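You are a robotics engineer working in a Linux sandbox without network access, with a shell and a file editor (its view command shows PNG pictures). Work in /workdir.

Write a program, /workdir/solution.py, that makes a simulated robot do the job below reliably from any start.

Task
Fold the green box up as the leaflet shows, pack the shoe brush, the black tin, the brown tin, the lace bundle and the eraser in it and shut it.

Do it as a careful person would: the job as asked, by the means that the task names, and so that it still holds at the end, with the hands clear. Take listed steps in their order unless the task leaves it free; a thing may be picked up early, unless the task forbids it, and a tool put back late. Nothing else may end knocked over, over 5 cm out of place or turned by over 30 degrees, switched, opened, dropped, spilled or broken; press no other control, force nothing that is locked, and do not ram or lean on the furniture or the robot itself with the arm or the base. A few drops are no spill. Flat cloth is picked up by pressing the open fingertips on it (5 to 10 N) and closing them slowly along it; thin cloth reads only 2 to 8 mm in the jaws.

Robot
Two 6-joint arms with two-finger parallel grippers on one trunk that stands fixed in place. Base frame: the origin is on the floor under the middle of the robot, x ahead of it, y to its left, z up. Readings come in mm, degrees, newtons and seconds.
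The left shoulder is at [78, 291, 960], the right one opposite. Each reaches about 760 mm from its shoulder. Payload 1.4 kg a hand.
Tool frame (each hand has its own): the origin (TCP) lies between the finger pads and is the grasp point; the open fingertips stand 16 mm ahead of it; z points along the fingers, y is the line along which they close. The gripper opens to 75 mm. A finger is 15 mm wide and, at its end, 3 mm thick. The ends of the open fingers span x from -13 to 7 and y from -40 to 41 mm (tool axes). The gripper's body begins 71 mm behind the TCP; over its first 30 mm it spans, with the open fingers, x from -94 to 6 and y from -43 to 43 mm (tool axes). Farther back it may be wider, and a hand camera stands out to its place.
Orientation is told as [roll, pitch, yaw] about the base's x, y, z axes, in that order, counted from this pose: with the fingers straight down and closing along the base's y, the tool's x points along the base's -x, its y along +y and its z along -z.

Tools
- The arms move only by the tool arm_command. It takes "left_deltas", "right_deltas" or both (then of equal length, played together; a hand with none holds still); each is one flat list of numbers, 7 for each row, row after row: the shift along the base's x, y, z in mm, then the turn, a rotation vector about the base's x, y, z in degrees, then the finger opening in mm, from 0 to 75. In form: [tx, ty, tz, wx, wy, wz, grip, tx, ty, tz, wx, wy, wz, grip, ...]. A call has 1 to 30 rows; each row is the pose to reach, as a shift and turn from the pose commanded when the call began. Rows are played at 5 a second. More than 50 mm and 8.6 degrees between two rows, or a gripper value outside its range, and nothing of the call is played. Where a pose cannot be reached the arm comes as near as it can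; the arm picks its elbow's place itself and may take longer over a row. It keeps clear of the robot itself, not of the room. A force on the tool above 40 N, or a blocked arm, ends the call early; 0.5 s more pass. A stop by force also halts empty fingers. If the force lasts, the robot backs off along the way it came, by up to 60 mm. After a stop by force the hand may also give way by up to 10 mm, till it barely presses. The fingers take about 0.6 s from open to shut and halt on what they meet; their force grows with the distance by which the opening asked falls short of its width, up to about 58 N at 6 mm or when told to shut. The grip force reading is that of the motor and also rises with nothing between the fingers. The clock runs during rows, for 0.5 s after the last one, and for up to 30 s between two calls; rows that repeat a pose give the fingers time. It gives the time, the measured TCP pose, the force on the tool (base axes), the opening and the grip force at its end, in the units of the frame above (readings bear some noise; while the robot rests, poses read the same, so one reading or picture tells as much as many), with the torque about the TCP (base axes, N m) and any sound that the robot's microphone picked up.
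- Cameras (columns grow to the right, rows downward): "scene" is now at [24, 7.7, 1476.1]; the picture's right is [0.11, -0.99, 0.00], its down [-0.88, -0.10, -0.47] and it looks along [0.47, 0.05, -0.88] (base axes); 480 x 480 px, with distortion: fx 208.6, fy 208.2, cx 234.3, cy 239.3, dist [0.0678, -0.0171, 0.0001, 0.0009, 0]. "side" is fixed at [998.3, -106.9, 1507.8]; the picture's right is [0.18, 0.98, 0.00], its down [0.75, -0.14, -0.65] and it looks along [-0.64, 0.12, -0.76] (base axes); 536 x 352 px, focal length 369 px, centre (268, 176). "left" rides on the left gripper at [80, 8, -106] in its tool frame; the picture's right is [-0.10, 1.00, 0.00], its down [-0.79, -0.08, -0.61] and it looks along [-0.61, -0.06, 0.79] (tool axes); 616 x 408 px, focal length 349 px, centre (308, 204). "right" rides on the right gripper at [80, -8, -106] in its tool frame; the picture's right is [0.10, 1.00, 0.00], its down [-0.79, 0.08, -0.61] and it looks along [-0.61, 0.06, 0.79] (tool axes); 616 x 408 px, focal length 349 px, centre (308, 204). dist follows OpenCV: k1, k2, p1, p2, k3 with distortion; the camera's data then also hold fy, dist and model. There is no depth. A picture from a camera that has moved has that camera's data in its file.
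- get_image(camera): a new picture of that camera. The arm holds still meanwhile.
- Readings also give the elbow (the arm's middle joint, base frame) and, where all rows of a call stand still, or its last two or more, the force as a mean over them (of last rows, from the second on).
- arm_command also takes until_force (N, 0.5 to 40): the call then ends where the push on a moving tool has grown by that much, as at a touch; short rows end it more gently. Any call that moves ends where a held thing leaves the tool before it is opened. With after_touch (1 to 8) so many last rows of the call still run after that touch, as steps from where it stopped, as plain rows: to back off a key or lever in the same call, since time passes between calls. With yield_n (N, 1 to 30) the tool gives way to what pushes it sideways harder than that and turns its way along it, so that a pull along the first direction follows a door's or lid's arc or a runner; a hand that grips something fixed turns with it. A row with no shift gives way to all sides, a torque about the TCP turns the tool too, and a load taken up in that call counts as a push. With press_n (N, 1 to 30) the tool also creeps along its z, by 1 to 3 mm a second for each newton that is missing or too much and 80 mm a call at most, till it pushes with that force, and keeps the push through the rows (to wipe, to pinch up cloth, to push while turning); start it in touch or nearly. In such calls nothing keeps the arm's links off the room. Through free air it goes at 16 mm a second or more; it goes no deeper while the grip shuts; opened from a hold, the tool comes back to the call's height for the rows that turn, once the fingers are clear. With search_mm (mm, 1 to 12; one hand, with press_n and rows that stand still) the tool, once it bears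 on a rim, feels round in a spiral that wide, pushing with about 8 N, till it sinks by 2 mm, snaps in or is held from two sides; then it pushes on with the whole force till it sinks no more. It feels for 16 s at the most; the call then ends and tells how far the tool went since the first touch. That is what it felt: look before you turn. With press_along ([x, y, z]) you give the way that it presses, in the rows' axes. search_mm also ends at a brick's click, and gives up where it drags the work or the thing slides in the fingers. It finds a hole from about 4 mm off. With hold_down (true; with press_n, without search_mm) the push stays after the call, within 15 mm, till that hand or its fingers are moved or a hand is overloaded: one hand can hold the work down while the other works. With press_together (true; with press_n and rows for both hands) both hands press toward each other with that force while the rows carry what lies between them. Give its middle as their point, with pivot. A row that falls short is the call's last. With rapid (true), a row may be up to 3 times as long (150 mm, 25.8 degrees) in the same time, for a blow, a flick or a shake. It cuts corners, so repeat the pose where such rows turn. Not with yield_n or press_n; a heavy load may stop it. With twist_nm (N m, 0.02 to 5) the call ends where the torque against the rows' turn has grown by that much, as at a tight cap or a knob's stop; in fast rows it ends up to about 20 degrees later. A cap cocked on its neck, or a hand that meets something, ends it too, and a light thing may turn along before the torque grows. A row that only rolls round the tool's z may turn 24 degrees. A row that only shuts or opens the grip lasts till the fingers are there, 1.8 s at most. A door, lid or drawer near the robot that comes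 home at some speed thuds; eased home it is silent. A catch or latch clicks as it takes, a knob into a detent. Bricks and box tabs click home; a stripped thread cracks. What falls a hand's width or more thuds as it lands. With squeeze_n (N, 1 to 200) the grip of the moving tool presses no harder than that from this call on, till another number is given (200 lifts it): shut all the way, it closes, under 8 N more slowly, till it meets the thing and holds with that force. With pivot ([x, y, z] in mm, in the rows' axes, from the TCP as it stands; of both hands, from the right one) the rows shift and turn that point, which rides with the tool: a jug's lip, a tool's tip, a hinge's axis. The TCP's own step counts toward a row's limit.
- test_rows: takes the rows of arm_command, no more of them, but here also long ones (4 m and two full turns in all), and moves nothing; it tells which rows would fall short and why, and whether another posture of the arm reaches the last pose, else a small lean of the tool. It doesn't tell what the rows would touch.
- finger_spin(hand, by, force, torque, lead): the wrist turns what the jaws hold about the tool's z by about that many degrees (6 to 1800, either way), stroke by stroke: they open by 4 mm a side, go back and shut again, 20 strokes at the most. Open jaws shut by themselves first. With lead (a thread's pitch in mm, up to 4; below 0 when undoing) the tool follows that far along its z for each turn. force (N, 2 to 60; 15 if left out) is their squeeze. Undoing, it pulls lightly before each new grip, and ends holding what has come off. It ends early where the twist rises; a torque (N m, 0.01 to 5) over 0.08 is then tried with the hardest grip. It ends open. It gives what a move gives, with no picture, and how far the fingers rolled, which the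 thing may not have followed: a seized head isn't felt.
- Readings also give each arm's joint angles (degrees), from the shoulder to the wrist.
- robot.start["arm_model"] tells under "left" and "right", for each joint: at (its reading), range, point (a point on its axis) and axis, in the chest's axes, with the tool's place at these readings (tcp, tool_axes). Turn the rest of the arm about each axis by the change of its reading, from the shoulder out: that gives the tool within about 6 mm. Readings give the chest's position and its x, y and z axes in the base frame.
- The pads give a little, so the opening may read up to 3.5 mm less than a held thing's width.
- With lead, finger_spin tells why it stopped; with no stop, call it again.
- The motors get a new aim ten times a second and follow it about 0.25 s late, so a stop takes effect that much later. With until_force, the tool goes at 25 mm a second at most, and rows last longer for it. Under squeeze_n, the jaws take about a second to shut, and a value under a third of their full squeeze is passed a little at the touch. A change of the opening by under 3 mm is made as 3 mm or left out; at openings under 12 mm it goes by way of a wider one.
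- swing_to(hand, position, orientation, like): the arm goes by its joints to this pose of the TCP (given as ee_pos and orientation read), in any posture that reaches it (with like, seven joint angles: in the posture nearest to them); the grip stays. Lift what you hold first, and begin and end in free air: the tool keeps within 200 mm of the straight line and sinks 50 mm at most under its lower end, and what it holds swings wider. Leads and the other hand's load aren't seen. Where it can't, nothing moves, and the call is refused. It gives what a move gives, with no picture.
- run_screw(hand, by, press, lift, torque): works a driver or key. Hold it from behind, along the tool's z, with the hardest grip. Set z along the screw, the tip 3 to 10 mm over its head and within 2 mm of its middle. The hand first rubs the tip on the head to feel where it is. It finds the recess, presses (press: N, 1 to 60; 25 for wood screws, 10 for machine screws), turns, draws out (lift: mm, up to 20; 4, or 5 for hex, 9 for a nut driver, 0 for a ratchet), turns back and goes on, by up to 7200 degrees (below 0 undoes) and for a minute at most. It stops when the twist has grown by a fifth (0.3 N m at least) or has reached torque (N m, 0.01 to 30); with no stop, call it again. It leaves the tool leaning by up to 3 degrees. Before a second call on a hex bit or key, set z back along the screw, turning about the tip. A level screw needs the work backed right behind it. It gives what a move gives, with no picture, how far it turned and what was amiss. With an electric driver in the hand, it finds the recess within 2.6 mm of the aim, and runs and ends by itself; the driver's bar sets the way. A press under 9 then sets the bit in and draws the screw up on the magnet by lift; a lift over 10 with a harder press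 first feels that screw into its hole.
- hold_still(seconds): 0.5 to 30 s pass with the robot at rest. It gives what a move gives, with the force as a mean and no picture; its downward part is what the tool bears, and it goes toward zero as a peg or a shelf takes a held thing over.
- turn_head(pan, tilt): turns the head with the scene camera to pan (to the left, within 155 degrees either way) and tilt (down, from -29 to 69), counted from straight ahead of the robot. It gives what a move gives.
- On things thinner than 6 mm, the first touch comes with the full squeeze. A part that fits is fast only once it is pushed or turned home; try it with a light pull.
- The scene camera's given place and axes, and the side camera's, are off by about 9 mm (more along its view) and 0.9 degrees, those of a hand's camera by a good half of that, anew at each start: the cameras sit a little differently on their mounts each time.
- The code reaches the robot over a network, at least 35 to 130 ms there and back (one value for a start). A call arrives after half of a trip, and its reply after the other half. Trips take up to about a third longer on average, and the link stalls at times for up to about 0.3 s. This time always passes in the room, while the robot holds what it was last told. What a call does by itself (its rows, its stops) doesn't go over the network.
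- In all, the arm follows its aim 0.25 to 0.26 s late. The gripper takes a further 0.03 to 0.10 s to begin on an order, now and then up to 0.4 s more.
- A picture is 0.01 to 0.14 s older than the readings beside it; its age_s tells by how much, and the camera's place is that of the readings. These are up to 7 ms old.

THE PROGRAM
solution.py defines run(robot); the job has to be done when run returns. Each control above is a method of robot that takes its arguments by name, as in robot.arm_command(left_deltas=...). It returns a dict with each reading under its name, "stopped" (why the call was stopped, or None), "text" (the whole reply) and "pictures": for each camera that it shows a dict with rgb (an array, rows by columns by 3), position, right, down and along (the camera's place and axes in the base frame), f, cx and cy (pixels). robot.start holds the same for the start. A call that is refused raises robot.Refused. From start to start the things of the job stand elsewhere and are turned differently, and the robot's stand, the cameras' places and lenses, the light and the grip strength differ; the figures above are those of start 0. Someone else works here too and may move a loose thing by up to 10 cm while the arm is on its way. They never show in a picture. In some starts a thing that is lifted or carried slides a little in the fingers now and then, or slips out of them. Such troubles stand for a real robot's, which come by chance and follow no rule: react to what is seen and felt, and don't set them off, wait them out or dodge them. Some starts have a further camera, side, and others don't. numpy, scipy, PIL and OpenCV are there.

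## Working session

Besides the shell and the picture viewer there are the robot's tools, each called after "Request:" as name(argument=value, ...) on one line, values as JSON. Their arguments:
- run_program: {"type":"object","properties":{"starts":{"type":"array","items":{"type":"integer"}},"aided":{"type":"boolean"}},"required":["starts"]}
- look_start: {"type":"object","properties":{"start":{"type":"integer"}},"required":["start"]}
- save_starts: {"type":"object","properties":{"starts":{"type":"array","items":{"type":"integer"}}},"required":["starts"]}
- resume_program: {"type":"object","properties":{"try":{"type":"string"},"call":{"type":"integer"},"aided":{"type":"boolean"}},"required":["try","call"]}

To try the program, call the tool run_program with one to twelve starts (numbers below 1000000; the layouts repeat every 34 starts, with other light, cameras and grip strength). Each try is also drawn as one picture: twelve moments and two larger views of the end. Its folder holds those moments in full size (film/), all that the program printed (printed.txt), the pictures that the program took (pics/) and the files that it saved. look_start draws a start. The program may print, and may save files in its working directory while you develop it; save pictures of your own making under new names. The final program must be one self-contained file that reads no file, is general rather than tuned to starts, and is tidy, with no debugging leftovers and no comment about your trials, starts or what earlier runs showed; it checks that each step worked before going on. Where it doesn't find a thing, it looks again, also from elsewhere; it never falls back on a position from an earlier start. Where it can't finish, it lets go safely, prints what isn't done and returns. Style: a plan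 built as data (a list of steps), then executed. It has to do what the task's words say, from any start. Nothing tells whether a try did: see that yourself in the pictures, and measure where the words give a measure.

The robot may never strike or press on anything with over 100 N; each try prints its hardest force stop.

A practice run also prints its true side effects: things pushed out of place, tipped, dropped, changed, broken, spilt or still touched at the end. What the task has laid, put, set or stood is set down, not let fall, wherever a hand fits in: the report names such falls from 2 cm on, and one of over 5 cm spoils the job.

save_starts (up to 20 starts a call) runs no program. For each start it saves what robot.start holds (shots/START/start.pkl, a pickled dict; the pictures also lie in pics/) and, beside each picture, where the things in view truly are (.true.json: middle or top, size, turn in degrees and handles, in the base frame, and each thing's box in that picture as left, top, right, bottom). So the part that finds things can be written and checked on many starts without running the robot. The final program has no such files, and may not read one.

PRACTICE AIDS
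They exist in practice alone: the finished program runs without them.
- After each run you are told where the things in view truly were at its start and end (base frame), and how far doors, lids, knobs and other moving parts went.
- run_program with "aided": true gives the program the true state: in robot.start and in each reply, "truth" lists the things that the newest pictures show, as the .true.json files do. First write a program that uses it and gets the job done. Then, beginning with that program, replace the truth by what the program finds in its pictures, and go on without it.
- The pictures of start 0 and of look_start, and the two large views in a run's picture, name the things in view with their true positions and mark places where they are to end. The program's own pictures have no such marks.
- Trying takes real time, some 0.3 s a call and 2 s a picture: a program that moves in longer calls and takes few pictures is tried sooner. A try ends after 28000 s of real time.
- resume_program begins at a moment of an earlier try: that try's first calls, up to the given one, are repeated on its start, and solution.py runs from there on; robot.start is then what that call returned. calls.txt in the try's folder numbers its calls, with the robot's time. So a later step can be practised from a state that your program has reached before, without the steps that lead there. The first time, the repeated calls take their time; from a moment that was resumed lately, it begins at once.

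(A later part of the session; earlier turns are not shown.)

```bash
cd /workdir; cat src/g_folding.py
```

```text
# ---------------------------------------------------------------- folding with two hands

# How far the middle of the box's way over the table may lie off the straight line (x, y, yaw).
BULGES = np.array([(0, 0, 0), *((size * cos(a), size * sin(a), 0) for size in (30, 70) for a in range(0, 360, 60)), (0, 0, 25), (0, 0, -25)])


def curve(a, b, bulge, t):
    return a + t * (b - a) + 4 * t * (1 - t) * bulge


def pressing(box, hold, force=(0, 0, 0), height=0):
    """The waypoint at which shut fingers press on a spot of the box, or hover over it."""
    spot, turn = hold
    return way(box.place(spot) + height * Z, PRESSES[turn], 0, force, PRESS_TIPS[turn])


def resistance(box, name, angle):
    """The moment with which a crease, at rest as in this box, resists being bent to an angle."""
    _, out, _, outline = PANELS[name]
    rest = max(box.folds[name], 0)
    before = rest / .55 + 9
    yielding = np.interp(max(angle, before), [0, 20, 50, 65, 100, 130], [0, 1.7, 1.8, 1.6, 1.15, .95]) / 1000
    return np.ptp(outline @ cross(out, Z)) * yielding * np.clip((angle - rest) / (before - rest), 0, 1)


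def folding_force(box, name, point, moment):
    """The least force at a point that has this moment about a crease."""
    origin, axis = box.crease(name)
    sweep = cross(axis, point - origin)
    return 1000 * moment * sweep / dot(sweep, sweep)


def meeting(box, name, p, R, points, heading):
    """The fingertip comes toward p along a heading: where it first touches the panel, and with which of its points."""
    axes, origin = box.frames[name]
    outline = PANELS[name][3]
    start = p + (points - points[points[:, 2] > 15.9].mean(0)) @ R.T
    sides = np.array([outline.min(0) - CARD / 2 * Z, outline.max(0) + CARD / 2 * Z])
    crossings = (sides[:, None] - (start - origin) @ axes) / (heading @ axes + 1e-9)
    enter, leave = crossings.min(0).max(1), crossings.max(0).min(1)
    enter[enter > leave] = np.inf
    if enter.min() == np.inf:
        raise Trouble(f"the fingers would miss the {name}")
    first = enter < enter.min() + .4
    return start[first].mean(0) + enter.min() * heading, points[first].mean(0)


def stroke(function):
    """The moves that a function makes can be told apart, and worked out anew for the box as it is seen later."""
    def make(box, *arguments):
        move = function(box, *arguments)
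        move.name = repr([function.__name__] + [a for a in arguments if not isinstance(a, list)])
        move.arguments, move.anew = arguments, lambda box: make(box, *arguments)
        return move
    return make


class Move:
    """One way to do a stroke: waypoints for a hand in named parts, the box at each, and the panels it may touch."""

    def __init__(self, touches, cost=0., trust=1.):
        self.touches, self.cost, self.trust = touches, cost, trust
        self.ways, self.boxes, self.parts, self.tips = [], [], {}, {}
        self.held, self.helpers = 999, []   # the other hand holds the box for so many waypoints, and may help after them

    def add(self, part, box, p, R, grip, force=(0, 0, 0), tip=TIP, moment=(0, 0, 0)):
        self.ways.append(way(p, R, grip, force, tip, moment))
        self.boxes.append(box)
        self.parts.setdefault(part, []).append(self.ways[-1])
        self.tips[part] = tip

    def kept(self):
        """The waypoints that matter for planning: those that lie apart, and the one with the greatest force."""
        p, R, _, wrench = (np.array(part) for part in zip(*self.ways))
        marks, kept = np.c_[p, 120 * R[:, :, 0], 120 * R[:, :, 2], 5 * wrench[:, :3]], [0]
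        while (far := cdist(marks, marks[kept]).min(1)).max() > 22:
            kept.append(far.argmax())
        return np.array(sorted({*kept, norm(wrench[:, :3]).argmax()}))

    def keys(self):
        return *(np.array(part)[self.kept] for part in zip(*self.ways)), [self.boxes[i] for i in self.kept]

    def fit(self):
        """How much room the box leaves to the hand."""
        room = []
        for p, R, grip, _, box in zip(*self.keys):
            raised = [block for block in box.blocks(self.touches) if block[0][2] > TABLE + 5] + [BEAM]
            room += [gaps(hand_balls(p, R, grip), box.blocks() + [TABLETOP])[FINGERS:].min() + 8,
                     5 * distances(p + fingers(grip)[::3] @ R.T, raised[:-1] or [COLUMN]).min()]
        return min(room)

    def swept(self, hand):
        return hand.balls(hand.solve(*self.keys[:2]), self.keys[2])

    def elsewhere(self, places):
        """The key waypoints if the box stood at each of these places (x, y, yaw), or at one for each waypoint."""
        (p, R, grip, wrench, _), box = self.keys, self.boxes[0]
        places = places.reshape(len(places), -1, 3)
        turn = yawed(places[..., 2] - box.yaw)
        return (apply(turn, p - box.origin) + places * [1, 1, 0] + TABLE * Z, turn @ R, grip,
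                np.concatenate([apply(turn, wrench[:, :3]), apply(turn, wrench[:, 3:])], -1))


class Folder(Watcher):
    """Chooses which hand works and how the other one holds the box down, and brings both there."""

    def __init__(self, robot):
        super().__init__(robot)
        self.hold, self.tried = None, collections.Counter()

    def rate(self, hand, move, places):
        """How much room a move leaves to a hand's arm, in mm, with the box at each place; and the arm's postures."""
        p, R, grip, wrench = move.elsewhere(places)
        a = hand.solve(p, R)
        free = 3 * hand.room(a).min(1) - 999 * (abs(np.diff(a, axis=1)).max((1, 2)) > 100)
        good, free = free > 3, np.minimum(free, 0)
        if good.any():
            aim, balls = hand.aim(a[good], hand.torques(a[good], wrench[good])), hand.balls(a[good], grip)
            free[good] = np.min([3 * hand.room(a[good]), 3 * hand.room(aim), 3 * hand.slack(a[good], aim) + 8,
                                 65 - 5 * abs(aim - hand.aim(a[good]))[..., 3],
                                 gaps(balls, self.furniture).min(-1) - 5, tucked(balls) - 15,
                                 (balls[..., 2] - RADII)[..., HAND:].min(-1) - TABLE - 10,
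                                 gaps(hand.aimed_balls(aim, grip), [BEAM]).min(-1) + 3], (0, 2))
        return np.minimum(free, min(move.fit, 30) if free.max() > 0 else 0) - move.cost, a

    def holds(self, hand, spots, force, boxes):
        """The ways to press with shut fingers on one of these spots of the box, wherever these boxes stand."""
        which, turn = np.divmod(np.arange(len(spots) * len(PRESSES)), len(PRESSES))
        free, swept = np.full(len(which), 30.), np.zeros((len(which), 0, len(RADII), 3))
        for _, group in itertools.groupby(boxes, lambda box: (box.x, box.y, box.yaw)):
            group = list(group)
            raised = [b for box in group for b in box.blocks() if b[0][2] > TABLE + 4] + [BEAM]
            R, lever = PRESSES[turn], apply(PRESSES, PRESS_TIPS)[turn]
            p = group[0].place(spots)[which] - lever
            a = hand.solve(p, R)
            free = np.min([free, 3 * hand.room(a), 3 * hand.room(hand.solve(p + 30 * Z, R)), self.inland(p + lever)], 0)
            which, turn, free, swept, a, lever = (part[free > 8] for part in (which, turn, free, swept, a, lever))
            aim, plain = (hand.aim(a, hand.torques(a, np.c_[np.tile(f, (len(a), 1)), cross(lever / 1000, f)]))
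                          for f in (force, force * Z))
            balls, aimed = hand.balls(a, 0.), hand.aimed_balls(aim, 0.)
            free = np.min([free, gaps(balls, self.furniture).min(-1) - 5, gaps(aimed, [BEAM]).min(-1),
                           3 * hand.room(aim), 3 * hand.slack(a, np.array([aim, plain])).min(0), gaps(balls, raised)[:, 4:].min(-1) + 8,
                           gaps(balls, [TABLETOP])[:, FINGERS:].min(-1)], 0)
            hovering = hand.aimed_balls(hand.aim(a), 0.) + 30 * Z
            swept = np.concatenate([swept, np.stack([balls, aimed, hand.aimed_balls(plain, 0.), hovering], 1)], 1)
            which, turn, free, swept, a = (part[free > 3] for part in (which, turn, free, swept, a))
        return free - .01 * abs(a - hand.target).max(1, initial=0), swept, np.array(spots, float)[which], turn

    def helper(self, hand, move, place, known):
        """The best move, with its score, by which the other hand helps while a hand stays at the end of its own move."""
        other, places = self.other(hand), np.array([place], float)
        if (other, "helpers") not in known:
            rated = [(self.rate(other, helper, places), helper) for helper in move.helpers]
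            known[other, "helpers"] = [(score, other.balls(a[[0, -1]], 0.), helper) for ((score,), (a,)), helper in rated if score > 0]
        p, R, grip, _ = move.elsewhere(places)
        busy = hand.balls(hand.solve(p[0, -3:], R[0, -3:]), grip[-3:])
        return max(((min(score, between(balls, busy).min() - 12 - helper.cost), helper) for score, balls, helper in known[other, "helpers"]),
                   key=lambda pair: pair[0], default=(0, None))

    def choose(self, moves, place, spots=None, press=0, hands=None):
        """With the box at a place: the best score, its hand and move, and with spots the other hand's hold."""
        places = np.array([place], float)
        rated = [(move.trust * .6 ** self.tried[move.name], *self.rate(hand, move, places), hand, move)
                 for move in moves for hand in hands or self.hands]
        best, known, weighed = (0, None, None, None), {}, collections.Counter()
        for trust, (score,), (a,), hand, move in sorted(rated, key=lambda r: -r[0] * r[1][0]):
            if trust * score > best[0] + 1 and move.helpers:
                score = min(score, self.helper(hand, move, place, known)[0])
            if trust * score <= best[0] + 1 or weighed[hand] > 14:
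                continue
            weighed[hand] += 1
            p, _, grip, wrench = move.elsewhere(places)
            boxes = [Box(*(b.where + place - move.boxes[0].where), b.folds) for b in move.keys[4]]
            swept, hold = hand.balls(a, grip), None
            score = min(score, min(gaps(b, box.blocks())[-12:].min() for b, box in zip(swept, boxes)) - 5 - move.cost)
            if spots is not None:
                held = sum(move.kept < move.held)
                p, wrench, grip, a, swept, boxes = p[0, :held], wrench[0, :held], grip[:held], a[:held], swept[:held], boxes[:held]
                other, forces = self.other(hand), wrench[:, :3] * [1, 1, 0]
                if other not in known:
                    known[other] = self.holds(other, spots, -press * Z - .7 * forces[norm(forces).argmax()], boxes[::-2])
                room, balls, spot, turn = known[other]
                twist = abs(cross((p - boxes[0].place(spot)[:, None]) / 1000, forces)[..., 2] + wrench[:, 5]).max(1)
                scores = np.minimum(np.minimum(room, 75 - 100 * twist) - move.cost, score + .001 * room)
                good = scores > best[0]
                if not good.any():
                    continue
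                aimed = hand.aimed_balls(hand.aim(a, hand.torques(a, wrench)), grip)
                for k, these in enumerate((swept, aimed, aimed, aimed[[0, -1]])):
                    good = scores > best[0]
                    scores[good] = np.minimum(scores[good], between(balls[good, k], these) - 10 - move.cost)
                score, hold = scores.max(), (spot[scores.argmax()], turn[scores.argmax()])
            if trust * score > best[0]:
                best = trust * score, hand, move, hold
        return best

    def space(self, boxes, places, brush=0):
        """How far the box in these shapes stays within the table and from all else, at each place; it may brush tall things."""
        box, rims = boxes[0], np.concatenate([b.rim() for b in boxes])
        rims[rims[:, 2] < TABLE + 58, 2] = TABLE   # the walls pass under the beam
        blocks = [(middle, axes, half - brush * (half.min() > 30)) for middle, axes, half in self.furniture]
        free = distances(box.carried(rims, places), blocks + [COLUMN]).min(1)
        return np.minimum(free, self.inland(box.carried(box.on("base", [(0, 0, 0)]), places)[:, 0]) - 70)

    def places(self, middle, size, count, turn=.55):
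        """Places around a middle to which the box can be slid; they differ from it by up to `size` mm and `turn` times as many degrees."""
        box, here, found = self.box, self.box.where, [middle[None]]
        least = min(self.space([box], here[None])[0] - 1, 6)
        for _ in range(count // 10):
            places = middle + self.random.uniform(-size, size, (count, 3)) * [1, 1.2, turn]
            places = places[self.space([box], places) > 7]
            for bulge in BULGES:
                clear = np.arange(len(places))
                for t in (.5, .25, .75) if turn < .6 else np.linspace(.1, .9, 7):
                    clear = clear[self.space([box], curve(here, places[clear], bulge, t)) > least]
                found, places = found + [places[clear]], np.delete(places, clear, 0)
            if sum(map(len, found)) >= count:
                break
        return np.concatenate(found)[:count]

    def course(self, place, step):
        """The places, so far apart, on the straightest clear way of the box to a place."""
        here = self.box.where
        t = spread(0, 1, step / max(norm((place - here) * [1, 1, 4]), step))[:, None]
        ways = curve(here, place, BULGES[:, None], np.linspace(.15, .85, 7)[:, None])
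        free = np.array([self.space([self.box], places).min() for places in ways])
        return curve(here, place, BULGES[(np.minimum(free, 8) - norm(BULGES) / 40).argmax()], t)

    def survey(self, moves, spots=None, press=0):
        """The best score with its place, among those to which the box can be slid; it is turned right round only if need be."""
        here, found = self.box.where, []
        for turn, hand in itertools.product((.55, .95), self.hands):
            if hand is self.hands[0]:
                if found and max(score for score, _ in found) > 7:
                    break
                wide = self.places(here, 190, 400, turn)
            best = -99, here
            for size, trials in ((None, 14), (40, 8), (15, 5)):
                places = self.places(best[1], size, 100) if size else wide
                effort = norm((places - here) * [1, 1, 3]) / 60
                bounds = np.max([move.trust * self.rate(hand, move, places)[0] for move in moves], 0)
                bounds = np.minimum(bounds, 3 * self.space(moves[0].boxes[::6], places)) - effort
                for _ in range(trials):
                    i = bounds.argmax()
                    if bounds[i] < best[0] + 2:
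                        break
                    score = min(self.choose(moves, places[i], spots, press, [hand])[0] - effort[i], bounds[i])
                    best = max(best, (score, places[i]), key=lambda pair: pair[0])
                    bounds -= np.exp(-(norm((places - places[i]) * [1, 1, 3]) / (size or 70) * 2) ** 2) * (bounds[i] - score + 1)
                if best[0] > 17:
                    break
            found.append(best)
        return max(found, key=lambda pair: pair[0])

    def aside(self, hand, swept, boxes):
        """A near posture for an idle hand, out of the way of the other arm's postures and of the box in these shapes."""
        noise = self.random.normal(size=(300, 6)) * self.random.uniform(size=(300, 1)) * [45, 25, 25, 20, 15, 0]
        goals = np.r_[[hand.target], hand.target + noise[:150], hand.parked + noise[150:]]
        goals = goals[hand.room(goals) > 5]
        free = self.clearance(hand, goals, hand.grip, [block for box in boxes for block in box.blocks()], swept)
        if free.max() < 12:
            raise Trouble(f"the {hand.name} hand cannot make way")
        return goals[(2 * np.minimum(free, 40) - abs(goals - hand.target).max(1) / 3).argmax()], hand.grip

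    def begin(self, hand, move, hold, press=0):
        """Bring a hand to a move's first waypoint, and press the box down with the other one; gives the move as it is now."""
        if hand is None:
            raise Trouble("the hands find no room to work")
        other = self.other(hand)
        self.tried[move.name] += 1
        goal = other.posture(pressing(self.box, hold, height=30)) if hold else self.aside(other, move.swept(hand), move.keys[4])
        self.travel({other: goal, hand: hand.posture(move.ways[0])})
        self.glance()
        if hold:
            self.hold = other, hold, press
            self.press({other: hold}, press)
        return hand, move.anew(self.box)

    def press(self, holds, force):
        self.move({hand: [pressing(self.box, hold, height=5)] for hand, hold in holds.items()}, step=12)
        self.move({hand: [pressing(self.box, hold, -f * Z) for f in (3, force)] for hand, hold in holds.items()}, step=3)

    def lift_off(self, holds):
        self.move({hand: [pressing(self.box, hold, height=h) for h in (0, 30)] for hand, hold in holds.items()}, step=12)

    def work(self, hand, waypoints, step=8, shift=0, rest=1, **options):
        """Move a hand while the one that holds the box pushes back against it."""
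        rows = hand.line([(p + shift, *more) for p, *more in waypoints], step)
        tracks = {hand: rows + rows[-1:] * rest}
        if self.hold:
            other, hold, press = self.hold
            tracks[other] = [(other.target, 0, pressing(self.box, hold, -press * Z - wrench[:3] * [.7, .7, 0])[3])
                             for _, _, wrench in tracks[hand]]
        self.play(tracks, **options)

    def unhold(self):
        if self.hold:
            (hand, hold, _), self.hold = self.hold, None
            self.lift_off({hand: hold})

    def slide(self, place):
        """Slide the box over the table with a fingertip of each hand."""
        box, change = self.box, place - self.box.where
        boxes = [Box(*where, box.folds) for where in self.course(place, 10)]
        spots = [(u, v, CARD) for u in (-60, 60) for v in (-55, 60)]
        spots += [(u, v, CARD) for u in (-60, 60) for v, name in ((-175, "front"), (120, "back"), (180, "back"), (250, "back"))
                  if box.folds[name] < 2]
        (room, balls, spot, turn), (room2, balls2, spot2, turn2) = (
            self.holds(hand, spots, -10 * Z + 4 * unit(change * [1, 1, 0]), [boxes[0], boxes[len(boxes) // 2], boxes[-1]])
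            for hand in self.hands)
        best = 3, None
        for i in np.random.default_rng(0).permutation(len(room))[:60 if len(room2) else 0]:
            apart = np.min([between(balls2[:, k], balls[i, k]) for k in range(balls.shape[1])], 0)
            scores = np.minimum(np.minimum(room2, apart - 10), room[i]) * np.minimum(norm(spot2 - spot[i]) / 320, 1) ** 2
            if scores.max() > best[0]:
                best = scores.max(), {self.left: (spot[i], turn[i]), self.right: (spot2[scores.argmax()], turn2[scores.argmax()])}
        holds = best[1]
        if not holds:
            raise Trouble("the hands cannot slide the box there")
        self.travel({hand: hand.posture(pressing(box, hold, height=30)) for hand, hold in holds.items()})
        self.glance()
        self.press(holds, 10)
        drags = {hand: 5 * unit(boxes[-1].place(hold[0]) - boxes[-2].place(hold[0])) for hand, hold in holds.items()}
        self.move({hand: [pressing(b, hold, -10 * Z + 5 * unit(b.place(hold[0]) - a.place(hold[0])))
                          for a, b in zip(boxes, boxes[1:])] for hand, hold in holds.items()}, step=12, rest=2)
        self.box = boxes[-1]
        for _ in range(4):
            lags = {hand: (self.box.place(spot) - hand.at(PRESS_TIPS[turn])) * [1, 1, 0] for hand, (spot, turn) in holds.items()}
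            if max(map(norm, lags.values())) < 4:
                break
            drags = {hand: drags[hand] + unit(lag) * min(.2 * norm(lag), 2) for hand, lag in lags.items()}
            self.move({hand: [pressing(self.box, hold, drags[hand] - 10 * Z)] for hand, hold in holds.items()}, rest=2)
        self.lift_off(holds)
```

```bash
cd /workdir; cat src/d_motion.py; cat tools/shell.py
```

```text
# ---------------------------------------------------------------- moving

BEAM = (np.array([42, 0, 847.]), np.eye(3), np.array([122, 440, 48.]))   # the robot's own cross beam
MAST = (np.array([-45, 0, 1200.]), np.eye(3), np.array([30, 30, 310.]))
COLUMN = (np.array([0, 0, 700.]), np.eye(3), np.array([85, 85, 100.]))
TABLETOP = (np.array([400, 0, TABLE - 500]), np.eye(3), np.array([900, 900, 500.]))
FINGERS = 2 * len(FINGER_BALLS)
HAND = FINGERS + len(BODY_BALLS)


def distances(points, blocks):
    """The distance from each point to the nearest block."""
    middles, axes, halves = (np.array(part) for part in zip(*blocks))
    middles, axes, found = np.einsum("bi,bij->bj", middles, axes), np.concatenate(axes, 1), []
    for some in np.array_split(points.reshape(-1, 3), points.size // 3000 + 1):
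        beyond = np.maximum(abs((some @ axes).reshape(-1, *middles.shape) - middles) - halves, 0)
        found.append(np.einsum("pbi,pbi->pb", beyond, beyond).min(-1))
    return np.sqrt(np.concatenate(found)).reshape(points.shape[:-1])


def pierces(a, b, blocks):
    """Whether the lines from a to b pass through any of the blocks."""
    met = False
    for middle, axes, half in blocks:
        shares = (half * [[-1], [1]] - ((a - middle) @ axes)[..., None, :]) / (((b - a) @ axes)[..., None, :] + 1e-9)
        met |= np.maximum(shares.min(-2).max(-1), 0) < np.minimum(shares.max(-2).min(-1), 1)
    return met


def gaps(balls, blocks):
    return distances(balls, blocks) - RADII[:balls.shape[-2]]


def tucked(balls):
    """How far the hand stays from its own upper arm."""
    apart = norm(balls[..., FINGERS:HAND, None, :] - balls[..., None, -3:, :]).min(-1)
    return (apart - RADII[FINGERS:HAND]).min(-1) - RADII[-1]


def between(balls, others):
    """The distance from each pose of one arm to the nearest of the other arm's poses."""
    b = others.reshape(-1, 3)
    nearest = [(cdist(part.reshape(-1, 3), b) - np.resize(RADII, len(b))).min(-1).reshape(len(part), len(RADII))
               for part in np.array_split(balls, len(balls) // 100 + 1)]
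    return (np.concatenate(nearest) - RADII).min(-1)


def way(p, R, grip, force=(0, 0, 0), tip=TIP, moment=(0, 0, 0)):
    """A waypoint: the tool's point tip is at p and exerts a force and a moment there."""
    lever = R @ tip
    return p - lever, R, grip, np.r_[force, moment + cross(lever / 1000, np.asarray(force))]


class Hand(Arm):
    """An arm with what it was last told and what it last read."""

    def __init__(self, name, start):
        super().__init__(name, start)
        self.friction = np.array([.2, .5, .5, .45, .35, .3])   # how far a joint stays behind its command
        self.grip, self.wrench, self.heading = start[name + "_grip_width"], np.zeros(6), np.zeros(6)
        self.parked = np.array([15 if name == "left" else -15, -100, 95, 85, 0, 0.])
        self.note(start)
        self.let_be()

    def note(self, reply):
        self.read = self.angles(*tool_pose(reply, self.name))
        self.opening = reply[self.name + "_grip_width"]

    def let_be(self):
        """Take the pose that is read as the one commanded."""
        self.command = self.read
        self.stay()

    def stay(self):
        """Take the pose that the arm has got to as the one that it is meant to have."""
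        self.target, self.wrench, self.heading = self.actual(), np.zeros(6), np.zeros(6)

    def actual(self):
        """The true angles now."""
        load = self.command - self.read
        load = (load - np.clip(load, -self.friction, self.friction)) / SOFTNESS
        return self.read + self.misreading(self.read) - FLEX * load

    def at(self, tip=TIP):
        p, R = self.pose(self.actual())
        return p + R @ tip

    def posture(self, waypoint):
        """The angles and the opening at a waypoint."""
        return self.solve(*waypoint[:2]), waypoint[2]

    def lag(self):
        """How far the TCP stays behind where it is meant to be."""
        return self.pose(self.target)[0] - self.pose(self.actual())[0]

    def line(self, waypoints, step=30, turn=6.):
        """The rows (angles, opening, wrench) that lead straight through the waypoints."""
        rows, (p0, R0), grip0, wrench0 = [], self.pose(self.target), self.grip, self.wrench
        for p, R, grip, wrench in waypoints:
            w = rotvec(R @ R0.T)
            n = int(max(norm(p - p0) / step, norm(w) / turn, norm((wrench - wrench0)[:3]) / 3.1) + 1)
            t = np.arange(1, n + 1)[:, None] / n
            rows += zip(self.solve(p0 + (p - p0) * t, rot(w * t) @ R0), grip0 + (grip - grip0) * t[:, 0],
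                        wrench0 + (wrench - wrench0) * t)
            p0, R0, grip0, wrench0 = p, R, grip, wrench
        if min(self.room(row[0]) for row in rows) < -1:
            raise Trouble(f"the {self.name} hand cannot reach that")
        return rows

    def commands(self, rows):
        """The angles to command for these rows, with the joints' give and friction allowed for."""
        out = []
        for a, self.grip, self.wrench in rows:
            self.heading = np.clip(self.heading + (a - self.target) / .15, -1, 1)
            self.target = a
            aim = self.aim(a, self.torques(a, self.wrench)) + self.friction * self.heading
            out.append(np.r_[np.clip(aim, self.low + .3, self.high - .3), self.grip])
        return out


class Body:
    """Both arms, and the way to the robot."""

    def __init__(self, robot):
        self.robot, self.reply = robot, robot.start
        self.hands = self.left, self.right = Hand("left", robot.start), Hand("right", robot.start)
        self.furniture, self.box = [BEAM, MAST], None
        self.carrying, self.clicks = False, 0

    def other(self, hand):
        return self.right if hand is self.left else self.left

    def take_in(self, reply):
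        self.reply = reply
        self.clicks += sum(line.count("click") for line in reply["text"].split("\n") if line.startswith("heard"))
        for hand in self.hands:
            hand.note(reply)

    def wait(self, seconds):
        self.take_in(self.robot.hold_still(seconds=seconds))

    def play(self, tracks, **options):
        """Play rows for one hand or both. Card that comes and goes between open fingers is no reason to stop."""
        count = max(map(len, tracks.values()))
        commands = np.array([h.commands(tracks[h] + tracks[h][-1:] * (count - len(tracks[h]))) if h in tracks
                             else [np.r_[h.command, h.grip]] * count for h in self.hands])
        while commands.size:
            commands = np.concatenate([[[np.r_[h.command, c[0, 6]]] for h, c in zip(self.hands, commands)], commands], 1)
            poses = [h.chain(c[:, :6])[:2] for h, c in zip(self.hands, commands)]
            sizes = np.max([np.maximum(norm(np.diff(p, axis=0)) / 46, norm(rotvec(R[1:] @ R[:-1].swapaxes(1, 2))) / 8)
                            for p, R in poses], 0)
            times = np.concatenate([[0]] + [i + np.linspace(0, 1, int(size) + 2)[1:] for i, size in enumerate(sizes)])
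            commands = interp1d(range(commands.shape[1]), commands, axis=1)(times)
            deltas = {}
            for hand, c in zip(self.hands, commands[:, :31]):
                p, R = hand.chain(c[:, :6])[:2]
                deltas[hand.name + "_deltas"] = np.c_[p - p[0], rotvec(R @ R[0].T), np.clip(c[:, 6], 0, 75)][1:].ravel().tolist()
                hand.command = c[-1, :6]
            self.take_in(self.robot.arm_command(**deltas, **options))
            stopped = self.reply["stopped"] or ""
            short = [line for line in self.reply["text"].split("\n") if "out of reach" in line and any(
                float(mm) > 12 or float(degrees) > 7 for mm, degrees in re.findall(r"short by ([\d.]+) mm and ([\d.]+)", line))]
            if "left the tool" in stopped and not self.carrying and not short:
                for hand in self.hands:
                    hand.command = hand.read
                row = re.search(r"row (\d+)", stopped)
                commands = commands[:, min(int(row[1]) if row else 30, 30, len(times) - 1):]
            elif stopped or short:
                for hand in self.hands:
                    hand.let_be() if stopped or any(line.startswith(hand.name) for line in short) else hand.stay()
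                raise Trouble(f"a move was cut short: {stopped or short[0]}")
            else:
                commands = commands[:, 31:]

    def move(self, ways, step=30, turn=6., rest=1, **options):
        """Move one hand or both straight through their waypoints."""
        tracks = {hand: hand.line(waypoints, step, turn) for hand, waypoints in ways.items()}
        self.play({hand: rows + rows[-1:] * rest for hand, rows in tracks.items()}, **options)

    def grasp(self, hand, grip, **options):
        self.play({hand: [(hand.target, grip, hand.wrench)] * 5}, **options)

    def clearance(self, hand, a, grip, blocks, others=None):
        """How far an arm in these postures stays from the furniture, the table, the blocks and the other arm."""
        balls = hand.balls(a, grip)
        free = np.minimum(gaps(balls, self.furniture + [TABLETOP] + blocks).min(-1), tucked(balls) - 10)
        return free if others is None else np.minimum(free, between(balls, others) - 10)

    def route(self, hand, start, goal, width, blocks, others):
        """The postures on the shortest of many detours that keeps clear of everything, if there is one."""
        weights = np.array([1, 1, 1, .8, .7, .6])

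        def raised(a, height):
            p, R = hand.pose(a)
            return hand.solve(p + height * Z, R)

        def through(stops):
            legs = [np.linspace(a, b, int(abs((b - a) * weights).max() / 3) + 2)[1:] for a, b in zip(stops, stops[1:])]
            return np.concatenate(legs)

        def routes():
            yield [start, goal]
            random = np.random.default_rng(0)
            ups, downs = ([raised(a, height) for height in (0, 40, 90, 160, 240)] for a in (start, goal))
            ups, downs = ([a for a in these if hand.room(a) > 0] or these[:1] for these in (ups, downs))
            detours = (start + goal) / 2 + random.normal(size=(160, 6)) * [35, 25, 25, 20, 20, 20] - [0, 15, 0, 0, 0, 0]
            found = [[start, a, b, goal] for a, b in itertools.product(ups, downs)]
            found += [[start, random.choice(ups[:3]), a, random.choice(downs[:3]), goal] for a in detours if hand.room(a) > 0]
            yield from sorted(found, key=lambda stops: abs(np.diff(stops, axis=0) * weights).max(1).sum())

        ends = self.clearance(hand, np.array([start, goal]), width, blocks, others)
        best, best_margin = None, -99
        for stops in routes() if between(hand.balls(goal, width)[None], others)[0] > 0 else ():
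            path = through(stops)
            gone = np.arange(1, len(path) + 1)
            wanted = np.minimum(np.minimum(ends[0] + 3 * gone - 4, ends[1] + 3 * gone[::-1] - 4), 30)
            free = self.clearance(hand, path, width, blocks, others)
            margin = (free - wanted).min()
            if margin > best_margin and (free > np.minimum(wanted, 8) - 4).all():
                best, best_margin = list(path[:-1][1::2]) + [goal, goal], margin
            if margin >= 0:
                break
        return best

    def follow(self, hand, path, grip):
        if abs(path[-1] - hand.target).max() > .1 or grip != hand.grip:
            self.play({hand: [(a, grip, np.zeros(6)) for a in path]})
            if (abs(hand.command - hand.read) > hand.friction + .4).any():
                hand.command = hand.read + .6 * hand.friction * hand.heading
                self.play({hand: [(path[-1], grip, np.zeros(6))] * 2})

    def travel(self, goals, blocks=None, parking=True):
        """Bring one hand or both through free air, each to its posture and opening; if need be, hands are parked first."""
        blocks = (self.box.blocks() if self.box else []) if blocks is None else blocks
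        parks, known = {hand: (hand.parked, hand.grip) for hand in self.hands}, {}
        for parked, order in itertools.product([(), *zip(self.hands), self.hands, self.hands[::-1]] if parking else [()],
                                               itertools.permutations(goals)):
            now, legs = {hand: (hand.target, hand.opening) for hand in self.hands}, []
            for hand, (goal, grip) in [(hand, parks[hand]) for hand in parked] + [(hand, goals[hand]) for hand in order]:
                other, (start, opening) = self.other(hand), now[hand]
                key = hand, *start, *goal, *now[other][0]
                if key not in known:
                    known[key] = self.route(hand, start, goal, max(grip, opening), blocks, other.balls(*now[other]))
                if known[key] is None:
                    break
                now[hand], legs = (goal, grip), legs + [(hand, known[key], grip)]
            else:
                for leg in legs:
                    self.follow(*leg)
                return
        raise Trouble("the hands find no clear way")
"""development shell for the simulator: logs estimates against the truth, saves states for resuming"""
from dv import *
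import dv,traceback,builtins
LOG=None;T0=time.time();CAP=4200
def log(*a):
    print(*a,file=LOG,flush=True) if LOG else print(*a)
dv.__dict__['print']=log
class Rec:
    def __init__(s,r): s.r=r;s.start=r.start;s.Refused=r.Refused;s.log=[];s.T={};s.fresh={};s.n=0;s.rows=0;s.t=r.start.get('time_s',0);s.take(r.start)
    def take(s,x):
        t=things(x);s.T.update(t);s.fresh.update(t);s.t=x.get('time_s',s.t)
    def __getattr__(s,k):
        f=getattr(s.r,k)
        def call(**a):
            if time.time()-T0>CAP: raise TimeoutError
            x=f(**a);s.n+=1;s.take(x);s.rows+=len(a.get('left_deltas',()))//7
            if k=='get_image':
                B=s.B;s.log.append(dict(camera=a['camera'],call=s.n,T=dict(s.T),hands=copy.deepcopy(B.hands),box=B.box and (B.box.where,B.box.folds),goods=dict(B.goods),head=B.head))
            elif x.get('stopped') and 'left the tool' not in x['stopped'] or 'heard' in x['text']:
                log('   !',s.n,[l[:110] for l in x['text'].split('\n') if l.startswith(('heard','stopped'))])
            return x
        return call
def truebox(T):
    g=T['green box'];return Box(*g['centre'][:2],g['yaw'],{TN.get(n[10:],n[10:]):x['now'] for n,x in T.items() if n.startswith('green box ') and 'now' in x})
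class Dev(Job):
    peek=False
    def report(s,tag,show=()):
        R=s.robot
        if 'green box' not in R.T: return log(f'  #{R.n} {tag}',s.box.where.round(),*[f'{short(n)}={s.box.folds[n]:.0f}' for n in show])
        t=truebox(R.T);e=s.box.where-t.where;e[2]=wrap(e[2]);seen={TN.get(n[10:],n[10:]) for n in R.fresh};R.fresh={}
        bad=[n for n in PANELS if n in seen and(n in show or abs(s.box.folds[n]-t.folds[n])>(13 if n in('top','inner') else 7.5))];tilt=R.T['green box'].get('tilt',0)
        if bad or tilt>2 or tag<'see 0.7' or norm(e-getattr(s,'e0',99))>5: s.e0=e;log(f'  #{R.n} {tag}',t.where.round(),'e',e.round(),*[f'{short(n)}={t.folds[n]:.0f}{s.box.folds[n]-t.folds[n]:+.0f}' for n in bad],f'TILT {tilt}' if tilt and tilt>2 else '')
    def see(s,loose=(),*a):
        r=super().see(loose,*a);s.report(f'see {r[0]:.2f} p{len(s.robot.log)}'+''.join(f' ~{r[1][n]:.1f}' for n in loose[:2]),loose if len(loose)<5 else ());return r
    def choose(s,*a): s.last=r=super().choose(*a);return r
    def begin(s,h,m,hold,*a):
        if h: log(f'  go {h.name[0]}{s.last[0]:.0f}',re.sub(r"np.\w+\((.*?)\)|'",r'\1',m.name)[:90],hold and (hold[0][:2],int(hold[1])))
        s.move_now=m;return super().begin(h,m,hold,*a)
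    def shift(s,p): log('  shift',(p-s.box.where).round());super().shift(p)
    def work(s,h,w,*a,**k):
        super().work(h,w,*a,**k)
        if s.peek and 'green box' in s.robot.T:
            s.picture('scene');t=truebox(s.robot.T);pv=getattr(s,'prev',t);s.prev=t;q=lambda v:(v@t.R).round(1)
            log(f'    #{s.robot.n} {h.name[0]} lag',q(h.lag()),f'g{h.opening:.1f}',*([t.where.round()] if abs(t.where-pv.where).max()>1.5 else []),*[f'{short(n)}={t.folds[n]:.0f}' for n in PANELS if abs(t.folds[n]-pv.folds[n])>1.5])
    def tip(s,h,tip=TIP):
        """the true place of a point of the tool in the box's axes, from the hand's camera; and the estimate"""
        P=s.picture(h.name);t=truebox(s.robot.T);b=s.box;turn=t.R@b.R.T
        P.eye,P.axes=t.origin+turn@(P.eye-b.origin),turn@P.axes;P.doubt=np.repeat([5,1.],3)
        share=fit(t,[P],freedom(.01,.01),(20,16,12,8,5,5,3,3))[1]
        R=P.axes@(rot(h.errors[12:15])@h.mount[1]).T;p=P.eye-R@(h.mount[0]+h.errors[9:12])
        return (p+R@tip-t.origin)@t.R,(h.at(tip)-b.origin)@b.R,share,t
    def play(s,tracks,**k):
        was=copy.deepcopy(s.hands)
        try: super().play(tracks,**k)
        except Trouble:
            pickle.dump((was,{h.name:t for h,t in tracks.items()},s.reply['text'],s.hands),open(f'stop_{s.robot.n}.pkl','wb'));raise
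        finally:
            if s.box: builtins.print(f'#{s.robot.n}',*[f'{h.name[0]} lag {(h.lag()@s.box.R).round(1)} F {(h.wrench[:3]@s.box.R).round(1)} dev {(h.command-h.read).round(1)} g{h.opening:.1f}/{s.reply[h.name+"_grip_force"]:.0f} |' for h in tracks],file=DETAIL,flush=True)
    def spot(s,P,name,*a):
        r=super().spot(P,name,*a);t=s.robot.T.get(name)
        if r and t:
            p,y=s.lying()[name];e=p[:2]-t['centre'][:2];ey=wrap(2*(y-t['yaw']-90*(name=='eraser')))/2*('tin' not in name)
            if norm(e)>8 or abs(ey)>4 or s.peek: log('   spot',name[:5],f'p{len(s.robot.log)-1}',e.round(),round(ey))
        elif not r: log('   miss',name[:5],f'p{len(s.robot.log)-1}')
        return r
    def fetch(s,*a):
        r=super().fetch(*a);log(f'  #{s.robot.n} fetch',r[0].name,r[1],'lean',[round(float(np.degrees(np.arccos(-x[1][2,2])))) for x in r[2:]]);return r
    def put(s,n):
        super().put(n);T=s.robot.T;t=truebox(T);log('  put at',((T[n]['centre']-t.origin)@t.R).round(),round(wrap(T[n]['yaw']-t.yaw)),'slot',s.arrangement[n])
    def save(s,i):
        pickle.dump({k:v for k,v in s.__dict__.items() if k not in('robot','last','move_now')}|dict(_n=s.robot.n,_T=s.robot.T),open(f'state_{i}.pkl','wb'))
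def main(robot,state=None,first=0,last=99,peek=(),hook=None):
    global LOG,DETAIL
    LOG=open('log.txt','w');DETAIL=open('detail.txt','w');r=Rec(robot);t0=time.time();i=-1;end='finished'
    if state:
        B=Dev.__new__(Dev);d=pickle.load(open(state,'rb'));r.n=d.pop('_n');r.T=d.pop('_T');B.__dict__.update(d);B.robot=r
    else: B=Dev(r)
    r.B=B
    try:
        if not state: B.get_ready();B.report('ready')
        if hook: hook(B)
        for i,st in enumerate(PLAN):
            if first<=i<=last:
                B.save(i);log(f'{i} {st.words} #{r.n} t={r.t:.0f} real={time.time()-t0:.0f} cpu={time.process_time():.0f} rows={r.rows}');B.peek=i in peek;carry_out(B,st)
        B.save(min(len(PLAN),last+1))
    except (Trouble,robot.Refused) as e: end=f'stopped at {i}: {e}';log(end);B.back_off()
    except Exception: end=f'crash at {i}';log(traceback.format_exc()[-900:])
    try:
        if last>=len(PLAN): B.stand_back()
    except (Trouble,TimeoutError) as e: log(e)
    pickle.dump(dict(log=r.log,start=robot.start),open('rec.pkl','wb'));builtins.print(end,f't={r.t:.0f} real={time.time()-t0:.0f}')
```

```bash
cd /workdir; for d in 083_start8 083_start14 083_start29 083_start30 083_start7 083_start20 083_start33 083_start24 083_start6 083_start26; do echo "== $d"; awk '/^20 shut/{f=1} f' runs/$d/log.txt | grep -v spot | head -16 | cut -c1-150; done
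```

```text
== 083_start8
20 shut the lid #863 t=1886 real=3263 cpu=247 rows=5324
  #869 see 0.93 p289 ~0.9 ~0.8 [339. 252. -77.] e [ 1. -1. -1.] tuck=76-2 lw=94+2 rw=93-2 
  shift [ -21. -112.   46.]
  go l27 [carrying, right, 40, 15, 1] None
  #877 see 0.83 p293 [339. 252. -77.] e [ 2.  0. -1.] rfe=90-9 
    #879 l lag [-0.   2.7  1.7] g30.3
    #882 l lag [1.5 0.6 3.7] g2.1 [320. 145. -32.] right=89
    #884 l lag [-3.   0.8  0.7] g30.0
    #886 l lag [-1.4 -0.1 -1.4] g30.0
  #891 see 0.82 p300 [320. 145. -32.] e [ 2. -3. -1.] rfe=90-8 
  go l24 [shutting, 50, -1, 15, -5] (array([101.5, -60. ]), 499)
  #898 see 0.85 p303 [320. 145. -32.] e [ 0. -2. -1.] rfe=90-8 
    #902 l lag [-0.4  0.9  1.1] g75.0
    #905 l lag [1.1 2.9 3.2] g75.0 lid=64
    #909 l lag [-0.2  9.2  3.3] g34.8 lid=74 tuck=101
    #911 l lag [-0.3  7.9  5.8] g29.1 lid=89
== 083_start14
20 shut the lid #800 t=1630 real=2940 cpu=193 rows=4734
  #806 see 0.93 p256 ~0.8 ~1.5 [510.  -1. -24.] e [-2.  2.  0.] tuck=73+1 lw=94-0 rfe=90-8 
  shift [-35.  53.   0.]
  go l30 [carrying, left, 0, 0, -1] None
  #814 see 0.91 p260 [510.  -1. -24.] e [-1. -1.  0.] rfe=90-8 
    #816 l lag [ 1.2 -0.6  2.6] g29.4
    #819 l lag [1.4 0.3 4. ] g1.9 [473.  52. -24.]
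    #821 l lag [ 3.  -0.5  2.8] g30.1
    #823 l lag [-1.1 -1.8 -1.2] g30.1
  #830 see 0.89 p267 [473.  52. -24.] e [-2.  1.  0.] rfe=90-8 
  go l25 [shutting, -50, -1, 15, -5] (array([ 90., -89.]), 330)
  #835 see 0.85 p270 [473.  52. -24.] e [-3.  1.  0.] rfe=90-8 
    #839 l lag [2.3 1.1 0.5] g74.4
    #842 l lag [3.9 3.5 2.1] g74.7 lid=63
    #847 l lag [2.8 8.4 0.9] g34.7 lid=73 tuck=103
    #849 l lag [2.6 7.2 6.3] g29.8 lid=89
== 083_start29
20 shut the lid #991 t=2055 real=3616 cpu=293 rows=5942
  #996 see 0.90 p348 ~0.9 ~2.0 [ 312.  268. -110.] e [ 2.  1. -1.] tuck=76+1 lw=94+2 rw=94-0 
  shift [  25. -105.   78.]
  go l13 [carrying, right, 40, 15, 1] None
    #1005 l lag [0.4 3.4 3.2] g30.2
    #1008 l lag [2.6 0.9 4.6] g2.2 [338. 166. -33.]
    #1010 l lag [-1.  -1.4  2.2] g30.0
    #1012 l lag [-1.6 -0.2 -1.8] g30.0
  go l24 [shutting, 50, -1, 15, -5] (array([101.5, -60. ]), 499)
    #1027 l lag [-0.1  1.3  1.9] g74.8
    #1030 l lag [1.  3.8 3.3] g74.8 lid=64
    #1036 l lag [0.7 6.6 4.2] g29.7 lid=73 tuck=119
    #1038 l lag [0.7 4.8 8.4] g29.7 lid=90 tuck=117
    #1040 l lag [ 6.8 -4.3  1.8] g53.7 [333. 160. -35.] lid=94 tuck=86
    #1042 l lag [ 6.8 -3.9  1.8] g53.5
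    #1045 l lag [-0.7 -0.9 -1.6] g53.7
== 083_start30
20 shut the lid #790 t=1656 real=2959 cpu=177 rows=4746
  #795 see 0.90 p265 ~1.2 ~1.4 [418.  86.  66.] e [-2.  2.  0.] tuck=75-0 lfe=90-8 lw=93-1 rw=94+2 
  shift [-39.  34. -54.]
  go l30 [carrying, left, 40, 15, 1] None
  #802 see 0.83 p269 [418.  86.  66.] e [-4.  3.  1.] lfe=90-8 rfe=90-10 
    #804 l lag [-1.4  2.  -1.6] g30.1
    #807 l lag [2.2 1.6 0.5] g2.2 [377. 124.  13.]
    #809 l lag [ 2.6 -1.6  1.5] g30.1
    #811 l lag [-0.3  0.8 -0.9] g30.1
  #817 see 0.91 p276 [377. 124.  13.] e [-3.  2. -0.] lfe=90-8 rfe=90-10 
  go l24 [shutting, -50, -1, 15, -20] (array([ 90., -89.]), 487)
  #822 see 0.91 p279 [377. 124.  13.] e [-4. -0. -0.] lfe=90-8 rfe=90-10 
    #826 l lag [ 1.3 -1.1  1.4] g74.8
    #829 l lag [-2.4  5.2 -2. ] g74.8 lid=62
    #834 l lag [-0.7 11.3  1.1] g34.1 lid=76 tuck=94
    #836 l lag [-0.6  9.5  1. ] g31.2 lid=88 tuck=91
== 083_start7
20 shut the lid #845 t=1801 real=3330 cpu=363 rows=4804
  #851 see 0.93 p282 ~2.2 ~0.7 [351.  76.  -1.] e [ 4. -3. -1.] tuck=64+1 lfe=90-8 lw=93+1 rfe=90-8 rw=93+1 
  go l22 [shutting, 0, -1, 15, -20] (array([ 90., -89.]), 487)
  #858 see 0.88 p286 [351.  76.  -1.] e [ 5. -4. -1.] lfe=90-8 rfe=90-8 
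    #862 l lag [ 3.  -1.7  2.2] g75.0
    #865 l lag [1.8 4.2 1.5] g75.0 lid=64
    #869 l lag [ 0.2 11.6  3.4] g31.5 lid=78 tuck=84
    #871 l lag [ -0.4  11.7 -22.6] g29.9 top=86 inner=93 lid=80 tuck=75
    #875 l lag [ 2.5 -0.5 -2.3] g74.5 [351.  83.  -2.] lid=49 tuck=55
shut the lid: the lid does not follow the fingers
  #880 see 0.85 p294 ~1.0 ~1.1 [351.  83.  -2.] e [ 3. -3. -0.] lid=49+2 lfe=90-8 
  go l23 [shutting, 0, -1, 15, -5] (array([ 90., -89.]), 487)
  #886 see 0.93 p297 [351.  83.  -2.] e [ 4. -5. -1.] lfe=90-8 
    #890 l lag [ 1.3 -0.3  2.8] g74.5 rbe=86
    #892 l lag [  5.3 -43.9 -32.2] g75.0 [346.  78.   1.] lid=56
shut the lid: the lid does not follow the fingers
== 083_start20
20 shut the lid #823 t=1724 real=3362 cpu=245 rows=4855
  #828 see 0.85 p274 ~1.1 ~0.7 [384. 121.  10.] e [2. 2. 1.] tuck=64+2 lw=94-1 rw=94-1 
  go l24 [shutting, -50, -1, 15, -20] (array([ 60., -89.]), 487)
    #839 l lag [ 1.5 -1.   1. ] g74.4
    #842 l lag [-1.2  5.6 -0.6] g74.7 lid=64
    #846 l lag [-3.1 11.5  1.3] g33.9 [384. 123.  10.] lid=77 tuck=84
    #848 l lag [ -2.4   9.4 -24.2] g30.0 lid=79
    #852 l lag [-0.1  0.1 -0.7] g74.7 [383. 125.  10.] lid=48 tuck=61
shut the lid: the lid does not follow the fingers
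  #857 see 0.83 p286 ~1.1 ~1.2 [383. 125.  10.] e [ 2. -0.  0.] back=50-1 lid=48+1 
  go l24 [shutting, -50, -1, 15, -5] (array([ 90., -89.]), 487)
    #866 l lag [ 1.2 -0.4  1.2] g74.7 back=50
    #868 l lag [  1.5 -51.1 -28.7] g75.0 lid=56 rw=92
shut the lid: the lid does not follow the fingers
    #870 l lag [-1.3 -1.7 -2.2] g74.7
    #872 l lag [-0.8 -0.6 -1.8] g74.7
== 083_start33
20 shut the lid #841 t=1789 real=3140 cpu=198 rows=5223
  #846 see 0.86 p286 ~2.5 ~1.7 [439.  99.  65.] e [-2. -6.  1.] tuck=67-3 lw=93+4 rw=93-4 
  shift [-68.   2. -97.]
  go r21 [carrying, left, -40, -15, -1] None
  #854 see 0.82 p290 [439.  99.  65.] e [-8. -2.  1.] 
    #856 r lag [ 6.  -2.8  4.1] g30.3
    #860 r lag [1.2 8.9 3.7] g1.9 [364.  88. -31.] lw=90
    #862 r lag [1.7 5.3 7.2] g30.0 back=36
    #864 r lag [1.3 6.1 3.4] g30.0
  #869 see 0.93 p297 [364.  88. -31.] e [-3. -5.  0.] rfe=90-13 
  go l23 [shutting, 0, -1, 15, -5] (array([101.5, -60. ]), 499)
  #876 see 0.88 p300 [364.  88. -31.] e [-2. -6.  0.] rfe=90-13 
    #880 l lag [-2.3  2.4  0.8] g74.4
    #883 l lag [-1.5  5.4  1.4] g74.4 lid=63
    #887 l lag [-2.7 11.   2.5] g31.8 [367.  92. -31.] lid=77 tuck=84
    #889 l lag [ -3.9   8.4 -24.3] g31.4 lid=79
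== 083_start24
20 shut the lid #964 t=1909 real=3667 cpu=245 rows=5581
  #970 see 0.92 p316 ~2.8 ~1.1 [391. 190.  17.] e [2. 1. 0.] tuck=65+1 lw=93+4 rw=94+5 
  go l25 [shutting, -50, -1, 15, -20] (array([ 90., -89.]), 487)
    #982 l lag [ 0.3 -0.5  2. ] g74.8
    #985 l lag [-1.7  4.7  1.1] g74.8 lid=64
    #990 l lag [-3. 12.  3.] g30.8 [390. 193.  16.] lid=78 tuck=80
    #992 l lag [ -2.7  10.  -24.7] g30.8 lid=79
    #996 l lag [-0.1 -0.4 -0.8] g74.7 lid=49 tuck=61
shut the lid: the lid does not follow the fingers
  #1003 see 0.89 p328 ~0.9 ~0.9 [390. 195.  16.] e [3. 0. 0.] lid=49+1 
  go l26 [shutting, 50, -1, 15, -20] (array([-90., -89.]), 487)
    #1013 l lag [ 1.3 -1.8  2.2] g74.7 lbe=88
    #1015 l lag [ -3.4 -14.7 -23.3] g75.2 [399. 189.  11.] lid=58 tuck=57 rw=97
shut the lid: the lid does not follow the fingers
    #1017 r lag [ 6.   0.3 -0.6] g0.0
    #1019 r lag [5.8 0.9 0.1] g0.0 right=91
== 083_start6
20 shut the lid #1143 t=2235 real=3847 cpu=283 rows=6540
  #1148 see 0.84 p390 ~0.9 ~1.7 [416. 201.  -4.] e [-2.  2. -0.] front=90-10 tuck=67+3 lw=90-2 rw=94+1 
   miss erase p390
   miss erase p391
  go l21 [shutting, 0, -1, 15, -20] (array([-90., -89.]), 347)
  #1162 see 0.85 p396 [416. 201.  -4.] e [-3.  3. -0.] front=90-9 
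    #1166 l lag [0.8 0.9 2.3] g74.5
    #1169 l lag [2.7 3.6 3.9] g74.5 lid=63
    #1173 l lag [ 0.5 11.8  3.2] g34.6 lid=76 tuck=92
    #1175 l lag [-0.5  8.9 -2.2] g31.8 [418. 205.  -3.] lid=86
    #1177 l lag [  1.9  -6.8 -16.9] g54.2 [418. 199.  -3.]
    #1179 l lag [  1.6  -6.8 -17.1] g53.9
    #1182 l lag [-0.   1.2 -1.3] g54.2
  #1189 see 0.95 p406 ~1.6 ~1.6 [418. 199.  -3.] e [-2.  1. -0.] front=90-9 back=87+2 lid=86-1 tuck=92-24 
  go l23 [shutting, 50, -1, 0, -20] (array([-60., -89.]), 490)
  #1196 see 0.82 p409 [418. 199.  -3.] e [-1.  1. -1.] front=90-8 tuck=92-24 
== 083_start26
20 shut the lid #994 t=2025 real=3755 cpu=247 rows=5970
  #1000 see 0.87 p311 ~1.7 ~1.1 [368.  43.  32.] e [-4. -4.  0.] tuck=66-1 lfe=90-8 lw=94+1 rw=94-1 
   miss erase p311
  shift [  2. 118. -13.]
  go l30 [carrying, left, 0, 0, 1] None
  #1010 see 0.68 p316 [368.  43.  32.] e [-7. -5. -0.] lfe=90-8 
    #1012 l lag [ 2.9  1.2 -1.2] g30.0
    #1015 l lag [ 2.3 -0.   2.2] g2.2 [367. 160.  19.]
    #1017 l lag [ 2.2 -1.   0.2] g30.1
    #1019 l lag [ 0.4  1.5 -2.2] g30.1
  #1025 see 0.91 p323 [367. 160.  19.] e [-4. -1. -0.] lfe=90-8 
  go l24 [shutting, -50, -1, 15, -5] (array([ 90., -89.]), 487)
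  #1032 see 0.94 p326 [367. 160.  19.] e [-4. -2. -0.] lfe=90-8 rfe=90-10 
    #1036 l lag [2.6 1.1 1.6] g74.6
    #1039 l lag [-0.   5.9  0.8] g74.6 lid=64
    #1044 l lag [-0.7 13.7  3.7] g32.8 [367. 163.  19.] lid=78 tuck=83
```

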